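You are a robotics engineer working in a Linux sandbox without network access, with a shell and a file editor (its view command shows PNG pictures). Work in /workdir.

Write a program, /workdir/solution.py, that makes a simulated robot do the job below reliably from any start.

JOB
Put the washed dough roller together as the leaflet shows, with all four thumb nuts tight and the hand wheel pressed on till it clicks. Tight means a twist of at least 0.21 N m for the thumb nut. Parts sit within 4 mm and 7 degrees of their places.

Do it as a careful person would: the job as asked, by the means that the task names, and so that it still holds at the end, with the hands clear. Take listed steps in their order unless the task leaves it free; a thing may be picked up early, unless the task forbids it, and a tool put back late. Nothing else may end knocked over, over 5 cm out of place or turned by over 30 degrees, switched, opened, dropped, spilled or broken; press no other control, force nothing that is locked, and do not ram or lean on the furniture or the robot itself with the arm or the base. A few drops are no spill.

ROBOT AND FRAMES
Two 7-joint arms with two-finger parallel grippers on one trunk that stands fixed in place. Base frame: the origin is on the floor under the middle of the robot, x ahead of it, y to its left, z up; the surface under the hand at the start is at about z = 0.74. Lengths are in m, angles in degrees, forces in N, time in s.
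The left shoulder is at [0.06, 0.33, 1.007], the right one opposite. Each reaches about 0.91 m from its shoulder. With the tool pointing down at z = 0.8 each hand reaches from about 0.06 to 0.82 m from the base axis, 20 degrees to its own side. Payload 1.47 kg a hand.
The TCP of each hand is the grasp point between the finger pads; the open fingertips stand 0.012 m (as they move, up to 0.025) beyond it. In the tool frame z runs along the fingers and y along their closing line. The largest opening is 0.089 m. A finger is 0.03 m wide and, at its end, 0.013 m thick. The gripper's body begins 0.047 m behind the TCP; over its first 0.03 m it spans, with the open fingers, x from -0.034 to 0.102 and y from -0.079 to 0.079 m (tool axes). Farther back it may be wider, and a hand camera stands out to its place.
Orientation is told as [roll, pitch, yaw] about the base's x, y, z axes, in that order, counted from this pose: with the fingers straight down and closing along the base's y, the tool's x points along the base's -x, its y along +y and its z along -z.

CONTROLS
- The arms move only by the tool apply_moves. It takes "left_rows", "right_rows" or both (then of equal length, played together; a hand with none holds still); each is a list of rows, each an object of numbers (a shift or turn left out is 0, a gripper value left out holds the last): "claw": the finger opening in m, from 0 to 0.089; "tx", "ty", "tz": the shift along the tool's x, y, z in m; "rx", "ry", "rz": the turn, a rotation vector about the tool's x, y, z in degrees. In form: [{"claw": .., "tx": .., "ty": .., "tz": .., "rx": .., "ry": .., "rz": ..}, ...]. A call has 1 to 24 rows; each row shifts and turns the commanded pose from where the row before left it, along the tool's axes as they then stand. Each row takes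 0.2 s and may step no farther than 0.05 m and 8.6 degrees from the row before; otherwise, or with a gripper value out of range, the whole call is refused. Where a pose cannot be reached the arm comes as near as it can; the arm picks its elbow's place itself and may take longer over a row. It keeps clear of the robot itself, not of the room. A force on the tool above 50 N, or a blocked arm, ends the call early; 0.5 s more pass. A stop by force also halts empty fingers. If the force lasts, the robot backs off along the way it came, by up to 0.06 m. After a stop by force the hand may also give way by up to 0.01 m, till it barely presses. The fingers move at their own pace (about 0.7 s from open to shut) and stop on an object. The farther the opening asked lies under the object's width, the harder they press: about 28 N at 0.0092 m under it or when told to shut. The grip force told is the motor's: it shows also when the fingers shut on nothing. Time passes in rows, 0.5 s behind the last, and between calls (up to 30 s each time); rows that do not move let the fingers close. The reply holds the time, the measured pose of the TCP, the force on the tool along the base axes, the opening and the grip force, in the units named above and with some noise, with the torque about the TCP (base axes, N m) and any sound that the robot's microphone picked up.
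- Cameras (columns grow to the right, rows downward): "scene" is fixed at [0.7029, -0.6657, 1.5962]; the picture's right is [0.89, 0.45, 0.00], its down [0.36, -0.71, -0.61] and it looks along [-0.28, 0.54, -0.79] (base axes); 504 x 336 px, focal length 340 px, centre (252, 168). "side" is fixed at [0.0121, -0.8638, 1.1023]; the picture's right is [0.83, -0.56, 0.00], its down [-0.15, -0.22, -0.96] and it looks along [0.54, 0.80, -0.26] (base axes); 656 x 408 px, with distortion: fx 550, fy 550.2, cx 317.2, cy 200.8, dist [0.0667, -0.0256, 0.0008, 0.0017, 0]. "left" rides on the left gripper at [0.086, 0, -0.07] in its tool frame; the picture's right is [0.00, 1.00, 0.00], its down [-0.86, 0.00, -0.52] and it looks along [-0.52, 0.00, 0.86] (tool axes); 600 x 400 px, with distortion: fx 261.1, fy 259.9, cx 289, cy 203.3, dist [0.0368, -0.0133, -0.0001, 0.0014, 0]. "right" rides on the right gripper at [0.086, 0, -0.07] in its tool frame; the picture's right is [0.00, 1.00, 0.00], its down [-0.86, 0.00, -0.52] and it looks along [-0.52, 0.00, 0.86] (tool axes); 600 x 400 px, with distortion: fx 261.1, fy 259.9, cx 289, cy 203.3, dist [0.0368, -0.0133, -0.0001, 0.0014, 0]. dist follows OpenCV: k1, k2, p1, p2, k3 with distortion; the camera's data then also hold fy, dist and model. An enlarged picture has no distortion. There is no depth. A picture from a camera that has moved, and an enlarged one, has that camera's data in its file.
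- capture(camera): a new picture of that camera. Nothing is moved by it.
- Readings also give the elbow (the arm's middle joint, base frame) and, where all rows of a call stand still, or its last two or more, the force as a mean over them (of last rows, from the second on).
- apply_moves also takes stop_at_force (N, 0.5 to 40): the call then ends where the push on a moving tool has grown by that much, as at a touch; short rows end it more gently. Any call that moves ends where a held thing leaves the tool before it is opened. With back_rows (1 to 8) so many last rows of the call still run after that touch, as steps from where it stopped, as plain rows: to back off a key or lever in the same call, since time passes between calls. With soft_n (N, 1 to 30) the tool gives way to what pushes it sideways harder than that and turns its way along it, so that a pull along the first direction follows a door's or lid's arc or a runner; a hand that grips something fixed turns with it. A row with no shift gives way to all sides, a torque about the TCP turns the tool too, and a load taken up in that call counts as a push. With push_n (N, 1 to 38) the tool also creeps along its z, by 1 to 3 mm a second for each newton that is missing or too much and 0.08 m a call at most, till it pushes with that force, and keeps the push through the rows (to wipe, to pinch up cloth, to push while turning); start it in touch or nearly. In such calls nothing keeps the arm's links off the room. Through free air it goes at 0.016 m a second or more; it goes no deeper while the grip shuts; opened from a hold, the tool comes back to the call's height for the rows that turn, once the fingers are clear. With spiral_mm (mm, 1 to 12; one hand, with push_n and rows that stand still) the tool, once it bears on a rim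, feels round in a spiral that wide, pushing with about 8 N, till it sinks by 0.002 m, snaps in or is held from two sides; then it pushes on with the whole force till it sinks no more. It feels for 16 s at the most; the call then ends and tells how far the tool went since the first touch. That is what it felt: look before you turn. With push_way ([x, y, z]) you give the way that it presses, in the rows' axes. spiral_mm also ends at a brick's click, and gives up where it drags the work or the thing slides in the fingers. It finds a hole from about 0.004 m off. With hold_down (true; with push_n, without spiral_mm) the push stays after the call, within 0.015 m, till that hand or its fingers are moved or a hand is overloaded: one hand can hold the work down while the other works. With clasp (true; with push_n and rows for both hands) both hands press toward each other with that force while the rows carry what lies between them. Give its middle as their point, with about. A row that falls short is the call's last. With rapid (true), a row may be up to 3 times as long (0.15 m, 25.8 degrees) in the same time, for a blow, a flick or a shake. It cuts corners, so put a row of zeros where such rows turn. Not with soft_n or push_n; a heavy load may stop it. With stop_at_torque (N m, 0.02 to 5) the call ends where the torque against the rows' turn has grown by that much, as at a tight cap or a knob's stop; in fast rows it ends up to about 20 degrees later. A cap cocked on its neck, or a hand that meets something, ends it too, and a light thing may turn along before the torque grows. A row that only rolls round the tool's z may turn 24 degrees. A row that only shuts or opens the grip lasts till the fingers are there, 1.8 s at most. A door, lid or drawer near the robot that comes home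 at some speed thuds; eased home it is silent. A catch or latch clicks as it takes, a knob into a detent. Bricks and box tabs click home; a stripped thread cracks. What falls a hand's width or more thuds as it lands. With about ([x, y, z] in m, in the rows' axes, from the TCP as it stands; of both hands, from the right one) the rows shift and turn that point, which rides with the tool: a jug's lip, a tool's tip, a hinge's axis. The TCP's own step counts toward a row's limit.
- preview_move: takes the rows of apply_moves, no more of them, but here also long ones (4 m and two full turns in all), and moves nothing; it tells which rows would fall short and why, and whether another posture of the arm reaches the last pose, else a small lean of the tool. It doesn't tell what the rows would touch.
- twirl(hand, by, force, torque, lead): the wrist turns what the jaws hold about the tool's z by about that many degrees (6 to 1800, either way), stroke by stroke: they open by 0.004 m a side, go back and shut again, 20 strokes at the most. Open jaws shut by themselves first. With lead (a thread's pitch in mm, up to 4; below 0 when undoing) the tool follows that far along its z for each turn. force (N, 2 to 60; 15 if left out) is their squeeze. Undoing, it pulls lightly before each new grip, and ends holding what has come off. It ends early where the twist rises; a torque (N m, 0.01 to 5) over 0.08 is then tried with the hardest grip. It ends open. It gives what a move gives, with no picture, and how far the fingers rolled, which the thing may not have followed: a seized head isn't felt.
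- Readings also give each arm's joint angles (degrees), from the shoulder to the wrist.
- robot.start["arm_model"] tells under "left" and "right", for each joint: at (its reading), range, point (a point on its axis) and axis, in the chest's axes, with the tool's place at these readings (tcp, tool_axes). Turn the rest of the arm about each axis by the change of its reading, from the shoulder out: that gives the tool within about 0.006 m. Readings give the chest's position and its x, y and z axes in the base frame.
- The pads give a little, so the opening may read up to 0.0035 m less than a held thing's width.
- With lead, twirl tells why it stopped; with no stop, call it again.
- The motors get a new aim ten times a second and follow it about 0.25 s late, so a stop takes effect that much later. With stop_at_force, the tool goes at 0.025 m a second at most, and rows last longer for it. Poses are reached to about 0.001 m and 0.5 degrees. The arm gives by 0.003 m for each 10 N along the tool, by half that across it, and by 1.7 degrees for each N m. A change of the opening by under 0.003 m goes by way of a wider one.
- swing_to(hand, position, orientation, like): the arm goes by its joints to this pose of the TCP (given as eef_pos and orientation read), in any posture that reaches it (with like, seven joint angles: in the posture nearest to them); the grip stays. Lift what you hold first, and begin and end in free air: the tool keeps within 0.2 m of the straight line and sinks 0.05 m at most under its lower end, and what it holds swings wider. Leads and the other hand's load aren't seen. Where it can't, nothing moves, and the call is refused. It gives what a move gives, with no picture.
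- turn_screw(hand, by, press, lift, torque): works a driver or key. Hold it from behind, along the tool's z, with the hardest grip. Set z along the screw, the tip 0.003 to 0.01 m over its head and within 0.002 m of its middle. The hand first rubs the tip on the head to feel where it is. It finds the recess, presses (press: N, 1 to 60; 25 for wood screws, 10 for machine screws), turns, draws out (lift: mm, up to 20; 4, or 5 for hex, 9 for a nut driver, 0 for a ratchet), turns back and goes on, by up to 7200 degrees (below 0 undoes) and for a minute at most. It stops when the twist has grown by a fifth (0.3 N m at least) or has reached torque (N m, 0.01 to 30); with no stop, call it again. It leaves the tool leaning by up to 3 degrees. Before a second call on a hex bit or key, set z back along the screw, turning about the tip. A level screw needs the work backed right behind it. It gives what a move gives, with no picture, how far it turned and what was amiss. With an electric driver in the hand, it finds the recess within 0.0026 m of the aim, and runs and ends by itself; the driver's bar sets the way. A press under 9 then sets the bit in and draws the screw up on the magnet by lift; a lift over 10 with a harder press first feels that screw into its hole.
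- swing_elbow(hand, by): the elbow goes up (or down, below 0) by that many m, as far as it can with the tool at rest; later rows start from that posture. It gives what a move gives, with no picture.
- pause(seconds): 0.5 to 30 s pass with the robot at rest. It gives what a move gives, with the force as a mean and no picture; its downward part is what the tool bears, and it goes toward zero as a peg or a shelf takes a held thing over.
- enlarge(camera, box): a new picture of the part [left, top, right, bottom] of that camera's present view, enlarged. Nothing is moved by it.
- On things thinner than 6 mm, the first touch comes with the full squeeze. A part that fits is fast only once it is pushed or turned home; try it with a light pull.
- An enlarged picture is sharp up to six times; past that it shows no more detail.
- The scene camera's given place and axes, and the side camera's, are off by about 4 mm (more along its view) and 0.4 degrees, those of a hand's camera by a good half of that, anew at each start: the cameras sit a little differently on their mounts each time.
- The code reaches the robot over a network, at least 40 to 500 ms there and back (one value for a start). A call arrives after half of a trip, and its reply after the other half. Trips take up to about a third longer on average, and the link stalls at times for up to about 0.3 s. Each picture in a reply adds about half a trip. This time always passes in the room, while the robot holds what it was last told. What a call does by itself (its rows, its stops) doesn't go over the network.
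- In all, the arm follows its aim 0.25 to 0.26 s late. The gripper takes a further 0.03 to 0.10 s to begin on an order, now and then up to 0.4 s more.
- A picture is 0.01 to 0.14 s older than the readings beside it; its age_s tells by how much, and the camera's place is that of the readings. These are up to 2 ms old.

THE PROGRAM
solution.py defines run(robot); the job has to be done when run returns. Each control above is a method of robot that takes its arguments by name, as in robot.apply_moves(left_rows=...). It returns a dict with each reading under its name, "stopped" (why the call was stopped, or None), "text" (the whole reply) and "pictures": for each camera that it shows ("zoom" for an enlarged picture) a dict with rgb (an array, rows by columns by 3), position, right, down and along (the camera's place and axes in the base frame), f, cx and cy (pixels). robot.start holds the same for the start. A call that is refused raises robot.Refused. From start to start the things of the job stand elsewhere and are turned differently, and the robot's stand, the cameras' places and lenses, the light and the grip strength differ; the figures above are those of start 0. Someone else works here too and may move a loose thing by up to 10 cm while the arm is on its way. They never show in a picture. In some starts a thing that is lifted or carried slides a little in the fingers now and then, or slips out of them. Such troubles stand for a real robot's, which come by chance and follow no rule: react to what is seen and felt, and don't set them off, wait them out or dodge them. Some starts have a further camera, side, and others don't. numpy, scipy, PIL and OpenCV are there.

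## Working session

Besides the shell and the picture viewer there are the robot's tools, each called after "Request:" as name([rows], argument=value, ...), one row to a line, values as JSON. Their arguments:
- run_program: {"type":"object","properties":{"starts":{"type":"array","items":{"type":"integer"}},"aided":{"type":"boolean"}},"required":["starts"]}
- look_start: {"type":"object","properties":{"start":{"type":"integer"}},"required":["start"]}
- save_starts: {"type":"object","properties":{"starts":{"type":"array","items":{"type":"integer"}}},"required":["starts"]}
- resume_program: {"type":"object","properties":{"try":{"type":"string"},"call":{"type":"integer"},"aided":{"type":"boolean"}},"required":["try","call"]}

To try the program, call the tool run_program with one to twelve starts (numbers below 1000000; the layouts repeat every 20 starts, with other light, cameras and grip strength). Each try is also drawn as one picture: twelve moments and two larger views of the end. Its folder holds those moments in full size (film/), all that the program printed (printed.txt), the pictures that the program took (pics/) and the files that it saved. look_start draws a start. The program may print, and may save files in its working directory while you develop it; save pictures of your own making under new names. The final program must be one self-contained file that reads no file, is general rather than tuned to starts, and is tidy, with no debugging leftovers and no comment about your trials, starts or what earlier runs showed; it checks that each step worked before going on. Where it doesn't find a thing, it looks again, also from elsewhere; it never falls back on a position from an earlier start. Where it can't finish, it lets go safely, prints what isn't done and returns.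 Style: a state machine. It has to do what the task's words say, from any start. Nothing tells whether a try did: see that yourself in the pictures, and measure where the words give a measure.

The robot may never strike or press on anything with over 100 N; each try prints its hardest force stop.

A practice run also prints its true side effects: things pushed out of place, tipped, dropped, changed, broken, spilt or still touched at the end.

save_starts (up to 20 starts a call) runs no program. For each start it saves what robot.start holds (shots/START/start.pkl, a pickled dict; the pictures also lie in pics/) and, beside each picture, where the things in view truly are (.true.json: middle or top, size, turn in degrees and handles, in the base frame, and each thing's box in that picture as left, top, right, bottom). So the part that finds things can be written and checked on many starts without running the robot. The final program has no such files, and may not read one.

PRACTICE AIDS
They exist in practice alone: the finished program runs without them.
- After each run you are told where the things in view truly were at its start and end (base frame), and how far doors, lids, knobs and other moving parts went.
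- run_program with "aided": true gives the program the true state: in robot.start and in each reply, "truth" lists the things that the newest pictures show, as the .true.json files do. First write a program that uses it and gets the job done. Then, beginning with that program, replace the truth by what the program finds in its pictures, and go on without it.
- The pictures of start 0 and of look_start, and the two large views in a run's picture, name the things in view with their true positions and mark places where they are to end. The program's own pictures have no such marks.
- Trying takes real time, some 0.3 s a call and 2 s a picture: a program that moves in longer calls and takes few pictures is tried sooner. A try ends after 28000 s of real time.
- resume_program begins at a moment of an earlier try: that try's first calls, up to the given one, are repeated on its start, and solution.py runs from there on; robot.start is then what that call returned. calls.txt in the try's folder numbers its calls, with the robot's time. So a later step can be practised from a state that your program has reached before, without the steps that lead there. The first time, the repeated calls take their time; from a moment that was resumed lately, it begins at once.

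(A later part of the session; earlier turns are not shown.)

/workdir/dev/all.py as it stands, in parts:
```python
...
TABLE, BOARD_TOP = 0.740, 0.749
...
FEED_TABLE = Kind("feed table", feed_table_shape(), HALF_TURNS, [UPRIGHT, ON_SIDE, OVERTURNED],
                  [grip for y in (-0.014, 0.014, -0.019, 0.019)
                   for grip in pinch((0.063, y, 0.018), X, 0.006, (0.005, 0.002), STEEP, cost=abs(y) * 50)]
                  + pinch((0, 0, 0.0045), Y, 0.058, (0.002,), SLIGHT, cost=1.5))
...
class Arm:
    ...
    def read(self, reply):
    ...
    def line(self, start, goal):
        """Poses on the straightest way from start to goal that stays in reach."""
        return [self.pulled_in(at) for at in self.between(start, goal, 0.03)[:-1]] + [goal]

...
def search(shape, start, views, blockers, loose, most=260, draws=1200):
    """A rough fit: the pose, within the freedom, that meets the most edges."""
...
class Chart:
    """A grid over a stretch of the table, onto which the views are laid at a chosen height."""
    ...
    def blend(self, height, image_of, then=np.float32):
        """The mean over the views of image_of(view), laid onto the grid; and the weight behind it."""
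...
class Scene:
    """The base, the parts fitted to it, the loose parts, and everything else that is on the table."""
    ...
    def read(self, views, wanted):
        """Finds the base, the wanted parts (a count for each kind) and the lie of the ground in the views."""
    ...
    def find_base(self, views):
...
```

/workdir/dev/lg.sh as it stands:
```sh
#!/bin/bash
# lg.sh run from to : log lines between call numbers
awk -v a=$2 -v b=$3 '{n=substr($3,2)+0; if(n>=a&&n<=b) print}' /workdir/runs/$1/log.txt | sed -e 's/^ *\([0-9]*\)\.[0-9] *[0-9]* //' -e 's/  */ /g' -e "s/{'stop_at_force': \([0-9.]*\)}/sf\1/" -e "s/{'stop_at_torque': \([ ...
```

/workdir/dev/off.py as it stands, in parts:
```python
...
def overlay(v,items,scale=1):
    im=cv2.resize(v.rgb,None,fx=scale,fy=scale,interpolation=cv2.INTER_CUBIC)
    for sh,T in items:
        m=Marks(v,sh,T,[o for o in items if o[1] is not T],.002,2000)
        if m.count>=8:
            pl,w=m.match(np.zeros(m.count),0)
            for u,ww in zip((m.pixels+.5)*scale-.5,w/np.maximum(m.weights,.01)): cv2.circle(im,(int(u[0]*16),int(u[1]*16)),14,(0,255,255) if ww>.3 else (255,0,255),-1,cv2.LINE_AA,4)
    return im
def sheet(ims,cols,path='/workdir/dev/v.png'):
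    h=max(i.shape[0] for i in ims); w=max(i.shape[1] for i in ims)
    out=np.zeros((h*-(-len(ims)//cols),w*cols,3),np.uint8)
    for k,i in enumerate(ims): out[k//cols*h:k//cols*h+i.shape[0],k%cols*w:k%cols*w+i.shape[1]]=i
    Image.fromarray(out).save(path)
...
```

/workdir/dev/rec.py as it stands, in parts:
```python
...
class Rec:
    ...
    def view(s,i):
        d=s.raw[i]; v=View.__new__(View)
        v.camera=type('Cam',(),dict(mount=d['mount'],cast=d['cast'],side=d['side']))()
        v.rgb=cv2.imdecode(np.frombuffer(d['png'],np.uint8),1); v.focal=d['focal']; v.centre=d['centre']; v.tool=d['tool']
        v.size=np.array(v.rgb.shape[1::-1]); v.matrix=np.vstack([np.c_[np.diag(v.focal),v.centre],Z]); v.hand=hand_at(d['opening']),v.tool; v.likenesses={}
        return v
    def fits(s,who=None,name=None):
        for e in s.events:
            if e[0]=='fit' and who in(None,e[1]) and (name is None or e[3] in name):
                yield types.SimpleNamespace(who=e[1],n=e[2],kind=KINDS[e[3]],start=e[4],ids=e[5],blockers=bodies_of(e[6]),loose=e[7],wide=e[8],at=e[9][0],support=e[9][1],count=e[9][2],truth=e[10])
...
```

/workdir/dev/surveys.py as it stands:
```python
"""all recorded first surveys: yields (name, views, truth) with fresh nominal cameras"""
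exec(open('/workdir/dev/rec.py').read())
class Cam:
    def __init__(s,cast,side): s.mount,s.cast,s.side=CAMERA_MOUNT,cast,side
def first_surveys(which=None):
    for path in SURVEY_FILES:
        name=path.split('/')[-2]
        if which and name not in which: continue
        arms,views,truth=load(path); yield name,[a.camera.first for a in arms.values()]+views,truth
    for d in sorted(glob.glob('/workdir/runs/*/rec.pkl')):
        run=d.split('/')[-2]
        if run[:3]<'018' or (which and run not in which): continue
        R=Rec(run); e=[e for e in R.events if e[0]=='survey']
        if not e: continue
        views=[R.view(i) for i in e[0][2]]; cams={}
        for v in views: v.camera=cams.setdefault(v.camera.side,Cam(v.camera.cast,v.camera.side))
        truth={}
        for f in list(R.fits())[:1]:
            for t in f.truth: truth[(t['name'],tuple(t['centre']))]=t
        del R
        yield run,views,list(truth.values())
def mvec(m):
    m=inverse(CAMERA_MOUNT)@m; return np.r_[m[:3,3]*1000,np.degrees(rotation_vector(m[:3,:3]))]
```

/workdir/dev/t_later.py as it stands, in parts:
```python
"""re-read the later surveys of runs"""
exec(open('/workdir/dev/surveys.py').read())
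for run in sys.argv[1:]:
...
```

```bash
cd /workdir && W=170 dev/lg.sh 021_start26 150 167; python3 - <<'E'
import re,glob
for f in sorted(glob.glob('/workdir/runs/0[12]*/log.txt')):
    if f.split('/')[-2]<'018': continue
    L=open(f).read().split('\n'); out=[]
    for i,l in enumerate(L):
        if 'PICK feed table' in l:
            g=re.search(r'grip p\[([^]]*)\] z\[([^]]*)\]',L[i-1]); nxt=L[i:i+25]
            m=next((x for x in nxt if 'fit measure feed' in x or 'TROUBLE' in x),''); k=nxt.index(m) if m else 0
            m2=nxt[k+1] if 'fit' in m else m
            w=[re.search(r' w([\d.]+)',x)[1] for x in nxt[:k] if re.search(r' w([\d.]+) e',x)][-4:]
            print(f.split('/')[-2],' '.join(g[1].split()),'|',' '.join(g[2].split()),w,re.sub(r' +',' ',m2[m2.find('sup'):] if 'fit' in m else 'DROP')[:60])
E
```

```text
#150 l swing p[521.9 248.6 902.1] o(-0.1 -10.3 -175.3) F[1.6 0.1 0.8] w36.4 
#151 l 5r p[519.7 247.6 840.8] o(-0.4 -9.8 -175.5) F[-0. 0.1 -0.4] w23.7 
#152 fit pick feed table v[36] sup 0.68 n 134 d[-0.3 0.6 -0.3] r[-0.1 -0.1 -0.2] 
#152 fit pick feed table v[36] sup 0.68 n 134 d[-0. 0. -0.] r[-0. -0. -0.] 
#153 l 8r sf5 p[521. 249. 794.4] o(-0.1 -10.2 -175.5) F[0.3 0.2 -0.2] w23.7 
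#154 l 6r sf5 p[519.5 248. 786.3] o(-0.4 -9.8 -175.9) F[0.2 0.2 -0.3] w23.7 
#155 l 1r p[519.5 248. 786.4] o(-0.4 -9.8 -175.9) F[-0.3 -0.1 0.1] w5.9 
#156 l 6r p[519.3 246.4 811.3] o(-0.4 -9.8 -176. ) F[0.1 0.2 -0.6] w5.9 
#156 CARRY feed table
#157 l 8r p[516.6 246.5 963.2] o(-0.4 -9.8 -176. ) F[-0.1 0.1 -0.7] w5.9 
#158 l swing p[367.6 -21.7 965.6] o(0. -10. 118.5) F[0. 1. -0.4] w5.9 
#159 l 3r p[368. -21.4 961. ] o(-0.1 -10.1 118.4) F[-0.3 0. -1. ] w5.9 
#160 fit measure feed table v[37] sup 0.10 n 109 d[-0.5 0.6 -0.1] r[1.4 0.9 0.2] 
#160 fit measure feed table v[37] sup 0.23 n 211 d[5. -8.9 -4.6] r[-15. -7.9 0. ] 
#160 TROUBLE carry Trouble('it is not clear how the feed table lies in the fingers')
#160 SET_DOWN feed table
#161 l swing p[519.3 249.2 962.7] o(-0.2 -9.9 -175.4) F[-0.3 0.2 -1.4] w5.9 
#162 l 7r p[520.1 248. 843.3] o(-0.2 -9.9 -175.6) F[0.5 -0.2 -1.2] w5.9 
#163 l 7r sf3 p[519.5 248.7 795.3] o(-0.1 -10. -176. ) F[0.1 0.2 -1.1] w5.9 
#164 l 13r sf3 p[519.8 248. 786.4] o(-0.1 -9.9 -175.9) F[-0.7 0.6 0.3] w5.9 STOP
#165 l 1r p[519.4 248.6 786.4] o(-0.1 -9.9 -175.9) F[-0. -0.1 0.1] w15.0 
#166 l 7r p[518.7 247. 832.2] o(-0.1 -9.9 -175.9) F[0.2 0.3 0.3] w15.0 
#166 RECOVER feed table
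#167 l 14r p[520. 248.3 1009.2] o(-0.1 -9.9 -175.9) F[0. 0.1 0.4] w15.0 
#167 SURVEY feed table
018_start0 63. -22.4 37.4 | 0. 0.2 -1. ['24.0', '6.1', '6.1', '6.1'] sup 0.68 n 114 d[0.2 0.2 0. ] r[0.2 0.1 0.1] err [-0.1 0.3 -
018_start0 63. 22.4 37.4 | 0. -0.2 -1. ['24.1', '6.0', '6.0', '6.0'] sup 0.73 n 233 d[-0. 0.1 0.2] r[ 0.3 -0.9 -0. ] err [-0.1 -0
018_start10 63. 22.4 37.4 | 0. -0.2 -1. ['23.8', '6.2', '6.2', '6.2'] sup 0.66 n 229 d[ 0.2 -0.2 0.8] r[ 0.3 -1.4 -0.1] err [-0.1 
018_start10 63. -19. 37.7 | 0. 0. -1. ['24.4', '6.0', '6.0', '6.0'] sup 0.72 n 111 d[ 0.2 -0.2 -0.2] r[0.3 0.1 0.2] err [-0.8 -0
018_start19 63. -22.4 37.4 | 0. 0.2 -1. ['23.7', '5.9', '5.9', '5.9'] sup 0.72 n 114 d[-0. -0.2 0.2] r[ 0.3 0. -0.1] err [-0.2 -0.
018_start19 63. -22.4 37.4 | 0. 0.2 -1. ['24.0', '6.1', '6.1', '6.1'] sup 0.67 n 218 d[ 0.6 -0.2 0.6] r[-0.2 -0.6 -0.1] err [-0.8 
018_start4 63. -22.4 37.4 | 0. 0.2 -1. ['23.6', '5.7', '5.7', '5.7'] sup 0.70 n 115 d[-0.1 -0.4 0.1] r[ 0.3 0.3 -0. ] err [-0.9 -
018_start4 63. 22.4 37.4 | 0. -0.2 -1. ['24.2', '5.9', '5.9', '5.9'] sup 0.69 n 238 d[ 0.1 -0.2 -0.5] r[ 0.5 0.6 -0.1] err [-0. -
020_start1 63. -22.4 37.4 | 0. 0.2 -1. ['6.0', '6.0', '6.0', '6.0'] sup 0.72 n 211 d[ 0.1 -0.6 0.7] r[-0.9 0. -0.1] err [ 0.1 0.
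020_start1 63. 22.4 37.4 | 0. -0.2 -1. ['5.8', '5.8', '5.8', '5.8'] sup 0.68 n 239 d[-0. 0.5 -0.4] r[0.5 0.2 0.1] err [ 0.6 -0.4
020_start19 63. -22.4 37.4 | 0. 0.2 -1. ['6.0', '6.0', '6.0', '6.0'] sup 0.73 n 113 d[ 0.2 -0.2 0.3] r[ 0.3 0.2 -0.2] err [-0.8 -
020_start19 63. -22.4 37.4 | 0. 0.2 -1. ['5.9', '5.9', '5.9', '5.9'] sup 0.73 n 213 d[ 0.5 -0.2 0.6] r[-0.4 -1. -0. ] err [-0.6 -
020_start2 63. 22.4 37.4 | 0. -0.2 -1. ['5.9', '5.9', '5.9', '5.9'] sup 0.67 n 111 d[-0.2 0.4 -0.3] r[-0.2 0.8 -0. ] err [-0.4 1
020_start2 63. 22.4 37.4 | 0. -0.2 -1. ['6.1', '6.1', '6.1', '6.1'] sup 0.74 n 126 d[ 0.2 0.3 -0.4] r[0.2 0.1 0. ] err [-1.1 0.8
020_start3 63. 22.4 37.4 | 0. -0.2 -1. ['6.2', '6.2', '6.2', '6.2'] sup 0.69 n 111 d[-0.2 -0.2 0.2] r[-0. 0.4 0.1] err [-0.2 -0.
020_start3 63. -22.4 37.4 | 0. 0.2 -1. ['6.0', '6.0', '6.0', '6.0'] sup 0.70 n 219 d[-0.3 -0.8 0.7] r[-0.8 0.4 -0. ] err [0.5 0.
021_start25 63. -22.4 37.4 | 0. 0.2 -1. ['6.0', '6.0', '6.0', '6.0'] sup 0.67 n 226 d[-0.1 -0.1 0.2] r[-0.6 0.2 -0. ] 
021_start25 63. 22.4 37.4 | 0. -0.2 -1. ['6.1', '6.1', '6.1', '6.1'] sup 0.68 n 246 d[-0.1 0.6 -0.3] r[0. 0.2 0.1] 
021_start26 63. 22.4 37.4 | 0. -0.2 -1. ['5.9', '5.9', '5.9', '5.9'] sup 0.23 n 211 d[ 5. -8.9 -4.6] r[-15. -7.9 0. ] 
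021_start26 63. -22.4 37.4 | 0. 0.2 -1. ['5.7', '5.7', '5.7', '5.7'] sup 0.67 n 206 d[0.3 0. 0.3] r[-0.7 -0.6 -0.1] 
021_start26 63. 22.4 37.4 | 0. -0.2 -1. ['6.1', '6.1', '6.1', '6.1'] sup 0.67 n 208 d[ 0.3 -0.1 0.2] r[0.2 0.5 0.4] 
021_start27 63. 22.4 37.4 | 0. -0.2 -1. ['6.0', '6.0', '6.0', '6.0'] sup 0.66 n 241 d[ 0.3 -0.1 -0.2] r[0.2 0.2 0.1] 
021_start27 63. -22.4 37.4 | 0. 0.2 -1. ['23.8', '5.9', '5.9', '0.0'] DROP
021_start27 63. -22.4 37.4 | 0. 0.2 -1. ['24.1', '6.0', '6.0', '0.0'] DROP
021_start27 63. -22.4 37.4 | 0. 0.2 -1. ['5.9', '5.9', '5.9', '5.9'] sup 0.72 n 116 d[-0.5 -0.2 -0.4] r[ 0.3 0.9 -0.4] 
021_start28 63. -22.4 37.4 | 0. 0.2 -1. ['6.1', '6.1', '6.1', '6.1'] sup 0.73 n 116 d[ 0.3 -0.3 0.7] r[ 1. 0.4 -0. ] 
021_start28 63. -22.4 37.4 | 0. 0.2 -1. ['5.8', '5.8', '5.8', '5.8'] sup 0.62 n 212 d[ 0.4 -0.3 1.2] r[-0.6 -0.6 -0.1] 
021_start29 63. -22.4 37.4 | 0. 0.2 -1. ['6.1', '6.1', '6.1', '6.1'] sup 0.65 n 209 d[ 0.3 -0.1 0.4] r[-0. -0.6 -0. ] 
021_start29 63. -22.4 37.4 | 0. 0.2 -1. ['6.1', '6.1', '6.1', '6.1'] sup 0.62 n 123 d[-0.1 0.3 0.2] r[ 0.7 0.5 -0.9] 
021_start31 63. -22.4 37.4 | 0. 0.2 -1. ['6.1', '6.1', '6.1', '6.1'] sup 0.69 n 221 d[ 0.2 -0.8 0.8] r[-1.4 0.1 0. ] 
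021_start31 63. 22.4 37.4 | 0. -0.2 -1. ['5.9', '5.9', '5.9', '5.9'] sup 0.69 n 113 d[ 0.2 0.1 -0.7] r[ 0.1 0. -0. ] 
```

```bash
cd /workdir && python3 - <<'E'
exec(open('/workdir/dev/rec.py').read())
R=Rec('021_start26'); fs=[f for f in R.fits() if 37 in f.ids]
v=R.view(37); ims=[overlay(v,[(FEED_TABLE.shape,fs[0].start)])]
f=[f for f in R.fits('measure','feed table')][2]; ims.append(overlay(R.view(f.ids[0]),[(FEED_TABLE.shape,f.at)]))
R=Rec('021_start27'); f=[f for f in R.fits() if 64 in f.ids][0]; ims.append(overlay(R.view(64),[(FEED_TABLE.shape,f.at)])); ims.append(R.view(52).rgb)
sheet(ims,2)
E
cat runs/021_start27/printed.txt | head; sed -n 1,3p runs/021_start27/calls.txt
```

```text
Trouble in trying to bring it before its seat: the feed table has left the fingers
Trouble in trying to bring it before its seat: the feed table has left the fingers
The dough roller is put together.
sim 1232 s, real 1954 s, cpu 119 s, 584 calls, 252 MB
1 3.5 s swing_to
2 5.8 s swing_to
3 6.0 s capture
```

View /workdir/dev/v.png

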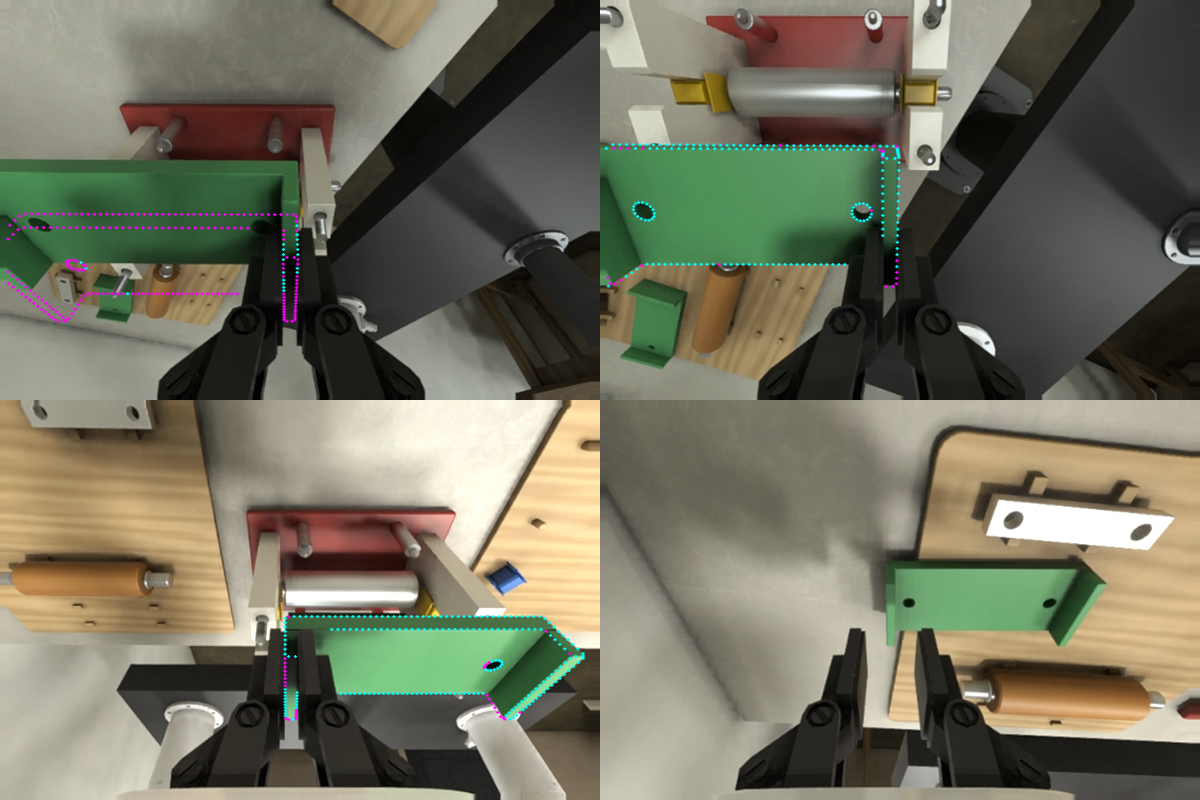

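```bash
cd /workdir && W=170 dev/lg.sh 021_start26 450 459; grep "scene \[" runs/021_start26/log.txt | tail -2 | cut -c1-600; W=170 dev/lg.sh 021_start26 484 491;  echo; W=170 dev/lg.sh 021_start28 159 187; grep "scene \[" runs/021_start28/log.txt | head -2 | cut -c1-700
```

```text
#450 r swing p[251.2 -401.2 965.8] o(0.2 -0.1 159.7) F[0. -0.4 -0.6] w44.0 
#452 r swing p[283.3 -292.4 913. ] o(0.2 -0.2 -160.4) F[-0.4 0.8 -0.2] w44.0 
#453 orient thumb nut v[92, 93] sup 0.57 n 164 d[0.6 -4.2 -0.5] z[-0. -0.1 10. ] 0.5s
#453 PLAN thumb nut
#454 plan right cost 0.1 grip p[0. 0. 28.2] z[0. 0. -1.] w0.03 open 0.048 pick 0.1 goal [-85. -36. 147.] 0.1s
#454 PICK thumb nut
#455 r swing p[303.7 -424.7 840.2] o(0.4 0.1 132.5) F[0. 0.2 0.2] w44.0 
#456 r 3r p[303.9 -422.9 823.1] o(0.9 0.2 132.2) F[0.5 0.1 -0.5] w47.9 
#457 fit pick thumb nut v[94, 92, 93] sup 0.62 n 246 d[0.1 0. 0. ] r[0.1 0.2 -0.7] 
#457 fit pick thumb nut v[94] sup 0.78 n 83 d[0.3 -0. 0.1] r[0.2 -0.2 -0.1] 
#458 r 8r sf5 p[305.3 -425.4 807.3] o(1. 0.3 131.7) F[-0.5 0.4 1.3] w47.9 STOP
#458 TROUBLE pick Trouble('the fingers met something on their way to the thumb nut')
#458 RECOVER thumb nut
#459 r 16r p[301.8 -428. 1011.3] o(0.9 0.2 131.7) F[-0.2 -0. 0.1] w47.9 
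#459 SURVEY thumb nut
  447.0   636 #190   scene [('base', [387, 75, 746]), ('feed table', [524, 311, 762]), ('feed table', [481, 471, 762]), ('wooden roller', [408, 384, 768]), ('top bar', [573, 321, 761]), ('top bar', [561, 471, 761]), ('hand wheel', [512, -299, 775]), ('thumb nut', [641, -245, 747]), ('thumb nut', [596, -37, 747]), ('thumb nut', [302, -421, 747]), ('thumb nut', [272, -373, 747]), ('top block', [532, -391, 753]), ('top block', [308, -309, 762])] front 0.2505
 1131.5  1678 #482   scene [('base', [387, 75, 746]), ('hand wheel', [514, -301, 775]), ('thumb nut', [304, -421, 747]), ('thumb nut', [272, -373, 747])] front 0.2505
#484 r swing p[253.3 -439.6 965.9] o(-0.2 -0.2 -160.4) F[-0.3 0.4 0.6] w88.5 
#486 r swing p[206.1 -519.6 937.2] o(-0.1 -0.2 159.5) F[0.5 -0.6 0.5] w88.5 
#487 orient thumb nut v[105, 106] sup 0.61 n 165 d[-1.4 -4.3 0.1] z[0. 0. 10.] 0.7s
#487 PLAN thumb nut
#488 plan right cost 0.0 grip p[0. 0. 28.2] z[0. 0. -1.] w0.03 open 0.048 pick 0.0 goal [-85. -36. 147.] 0.3s
#488 PICK thumb nut
#489 r swing p[303. -425. 823.] o(-0.2 -0.1 105.6) F[-0.5 0.1 -0.3] w88.5 
#490 r 1r p[302.9 -425.1 823.1] o(-0.2 -0.1 105.6) F[-0.1 0.1 0.2] w48.6 
#491 fit pick thumb nut v[107, 105, 106] sup 0.64 n 248 d[0.1 0.1 -0.2] r[0.3 -0.3 -0.6] 
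#491 fit pick thumb nut v[107] sup 0.76 n 84 d[0.2 -0.1 0.2] r[-0.1 0.1 -0. ] 

#159 l 8r sf5 p[278.6 -220.7 784.9] o(-0.4 4.6 169.8) F[-0.1 -0.1 0. ] w45.5 
#160 l 6r sf5 p[278.5 -220. 777.8] o(0.1 4.4 169.5) F[0. 0. -0.1] w45.5 
#161 l 1r p[278.5 -220. 777.8] o(0.1 4.4 169.5) F[-0.3 0.2 0.2] w27.8 
#162 l 6r p[278.2 -220.3 803.3] o(0.1 4.4 169.5) F[0.1 -0.2 -0.4] w27.8 
#162 SET_DOWN gap block
#163 l 3r p[277.8 -220.3 813.3] o(0.1 4.4 169.5) F[0.2 0. -0. ] w27.8 
#164 l 13r p[398.8 -132. 839.2] o(-0.2 -19.9 90.2) F[0.1 -0. -0. ] w27.8 
#165 l 7r sf3 p[401. -132.4 794.5] o(-0.3 -20. 90.2) F[0.3 -0.1 -0.1] w27.8 
#166 l 13r sf3 p[401.3 -132.2 784.7] o(0.2 -19.7 89.6) F[0.2 0.4 0.6] w27.8 STOP
#167 l 1r p[401.2 -132.2 784.6] o(0.2 -19.7 89.6) F[-0.1 0. 0. ] w36.8 
#168 l 7r p[401.1 -133.7 828.6] o(0.2 -19.6 89.6) F[-0.1 -0. 0.1] w36.8 
#168 CHOOSE gap block
#169 l 5r p[401.4 -134. 898. ] o(0.3 -19.9 89.6) F[-0.3 0.2 0.5] w36.8 
#170 l 24r p[238.1 501.6 1081.1] o(0. 0. 171.8) F[0.7 0.4 0.2] w36.8 
#171 l 1r p[238.3 501.2 1081. ] o(0. 0. 171.8) F[0. 0.1 -0. ] w36.8 
#172 r swing p[383.4 -176.5 982.9] o(-0.1 0. -108.9) F[-0.3 0.6 -0.2] w88.9 
#174 r swing p[417.4 -264.1 953.9] o(0. -0.1 -148.9) F[-0.3 0.3 0.5] w88.9 
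#175 orient gap block v[35, 36] sup 0.72 n 293 d[0.2 -0.8 1.5] z[-0. 0.1 10. ] 0.8s
#175 PLAN gap block
#176 r swing p[239. -500.3 1080.4] o(-0.3 0.2 157.3) F[0.5 0.1 -0.1] w88.9 
#177 plan left cost 2.9 grip p[0. 0. 23.8] z[0. 0. -1.] w0.028 open 0.046 pick 0.0 goal [-85. 0. 78.] 1.8s
#177 PICK gap block
#178 l 24r p[398.7 -126.3 909.6] o(-0.1 -0.4 89.7) F[-0.2 0.2 0.1] w36.8 
#179 l 1r p[398.8 -125.7 909.2] o(-0.1 -0.3 89.7) F[-0.2 0. -0.1] w36.8 
#180 l 5r p[402.2 -126.2 844.5] o(0.1 -0.5 89.8) F[0.1 -0.5 -0.6] w45.4 
#181 fit pick gap block v[37, 35, 36] sup 0.66 n 426 d[-0. -0. -0.1] r[-0.1 0. 0.1] 
#181 fit pick gap block v[37] sup 0.56 n 121 d[-0.1 0. -0.4] r[-0.5 0.2 0.4] 
#182 l 8r sf5 p[404.1 -126. 797.2] o(-0.2 -0.1 89.8) F[-0.1 -0.5 0.3] w45.4 
#183 l 6r sf5 p[399.7 -125.9 789.7] o(0.3 -0.3 89.8) F[-0.1 0.2 0.1] w45.4 
#184 l 3r p[402. -125.9 789.8] o(0.3 -0.3 89.8) F[0.3 -0.3 -0.1] w45.4 
#185 l 1r p[402.1 -125.8 789.8] o(0.3 -0.3 89.8) F[0. 0.3 -0. ] w0.0 
#186 l 1r p[402.1 -125.8 789.8] o(0.3 -0.3 89.8) F[0.1 -0. 0.4] w46.3 
#186 TROUBLE pick Trouble('the fingers did not close on the gap block as they should')
#186 RECOVER gap block
#187 l 18r p[401.1 -124.9 1011.8] o(0.2 -0.2 89.8) F[0.2 0.2 -0. ] w46.3 
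#187 SURVEY gap block
   37.9   106 #20   scene [('base', [469, 95, 746]), ('side frame', [510, -90, 811]), ('side frame', [510, -160, 811]), ('steel roller', [330, 399, 769]), ('feed table', [484, 329, 762]), ('feed table', [484, 491, 762]), ('wooden roller', [405, 410, 768]), ('top bar', [565, 485, 761]), ('top bar', [565, 335, 761]), ('hand wheel', [512, -251, 775]), ('thumb nut', [672, -141, 747]), ('thumb nut', [284, 117, 747]), ('thumb nut', [300, -39, 747]), ('thumb nut', [270, -133, 752]), ('gap block', [394, -207, 765]), ('gap block', [282, -221, 765]), ('top block', [544, -199, 762]), ('top block', [626, -129, 753])] front 0.2505
  429.6   639 #209   scene [('base', [469, 95, 746]), ('feed table', [485, 329, 762]), ('feed table', [485, 491, 762]), ('wooden roller', [405, 410, 767]), ('top bar', [565, 485, 760]), ('top bar', [565, 335, 760]), ('hand wheel', [512, -251, 775]), ('thumb nut', [302, -39, 747]), ('thumb nut', [674, -139, 747]), ('thumb nut', [286, 117, 747]), ('thumb nut', [272, -133, 747]), ('gap block', [347, -79, 765]), ('top block', [626, -129, 753]), ('top block', [544, -195, 762])] front 0.2505
```

```bash
cd /workdir && cat > /tmp/t.py <<'E'
exec(open('/workdir/dev/surveys.py').read())
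ims=[]
for name,views,truth in first_surveys(['021_start29','021_start26']):
    s=Scene(); s.find_base(views)
    ch=Chart(views,(.2,-.85),(.95,-.3),.002)
    for h in (0.0,.04,.07,.09,.11,.13):
        im,w=ch.blend(TABLE+h,lambda v:v.rgb); im=im.clip(0,255).astype(np.uint8)
        for y in np.arange(-.8,-.3,.1): cv2.line(im,(0,int((y+.85)/.002)),(10,int((y+.85)/.002)),(255,0,0))
        cv2.putText(im,f'{h}',(15,20),0,.6,(255,255,0)); ims.append(im)
sheet(ims,4)
E
python3 /tmp/t.py
```

```text
(no output)
```

View /workdir/dev/v.png

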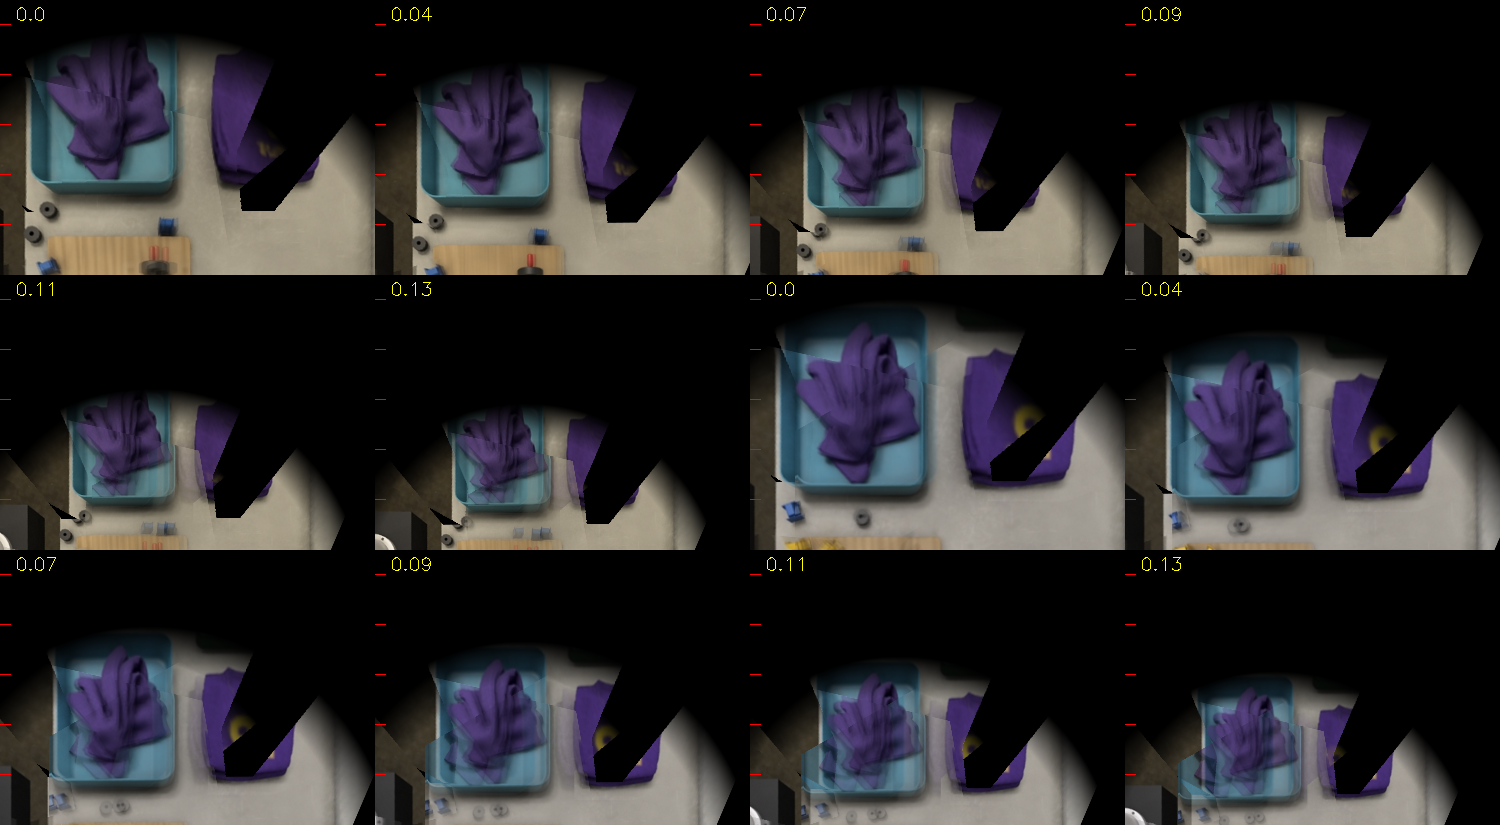

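```bash
cd /workdir && cat > /tmp/t.py <<'E'
exec(open('/workdir/dev/rec.py').read())
ims=[]
for run,ids,lo in (('021_start29',[67,68,69,82,94],(.22,-.48)),('021_start26',[92,93,94,105,106,107],(.22,-.53))):
    R=Rec(run); views=[R.view(i) for i in ids]
    ch=Chart(views,lo,(lo[0]+.19,lo[1]+.15),.0005)
    for h in (0.0,.035,.045,.055):
        im,w=ch.blend(TABLE+h,lambda v:v.rgb); im=im.clip(0,255).astype(np.uint8)
        for y in np.arange(-.52,-.3,.02): p=int((y-lo[1])/.0005); cv2.line(im,(0,p),(20,p),(255,0,0)); cv2.putText(im,f'{y:.2f}',(22,p+3),0,.35,(255,0,0))
        cv2.putText(im,f'{h}',(215,20),0,.6,(255,255,0)); ims.append(im)
sheet(ims,4)
E
python3 /tmp/t.py
```

```text
(no output)
```

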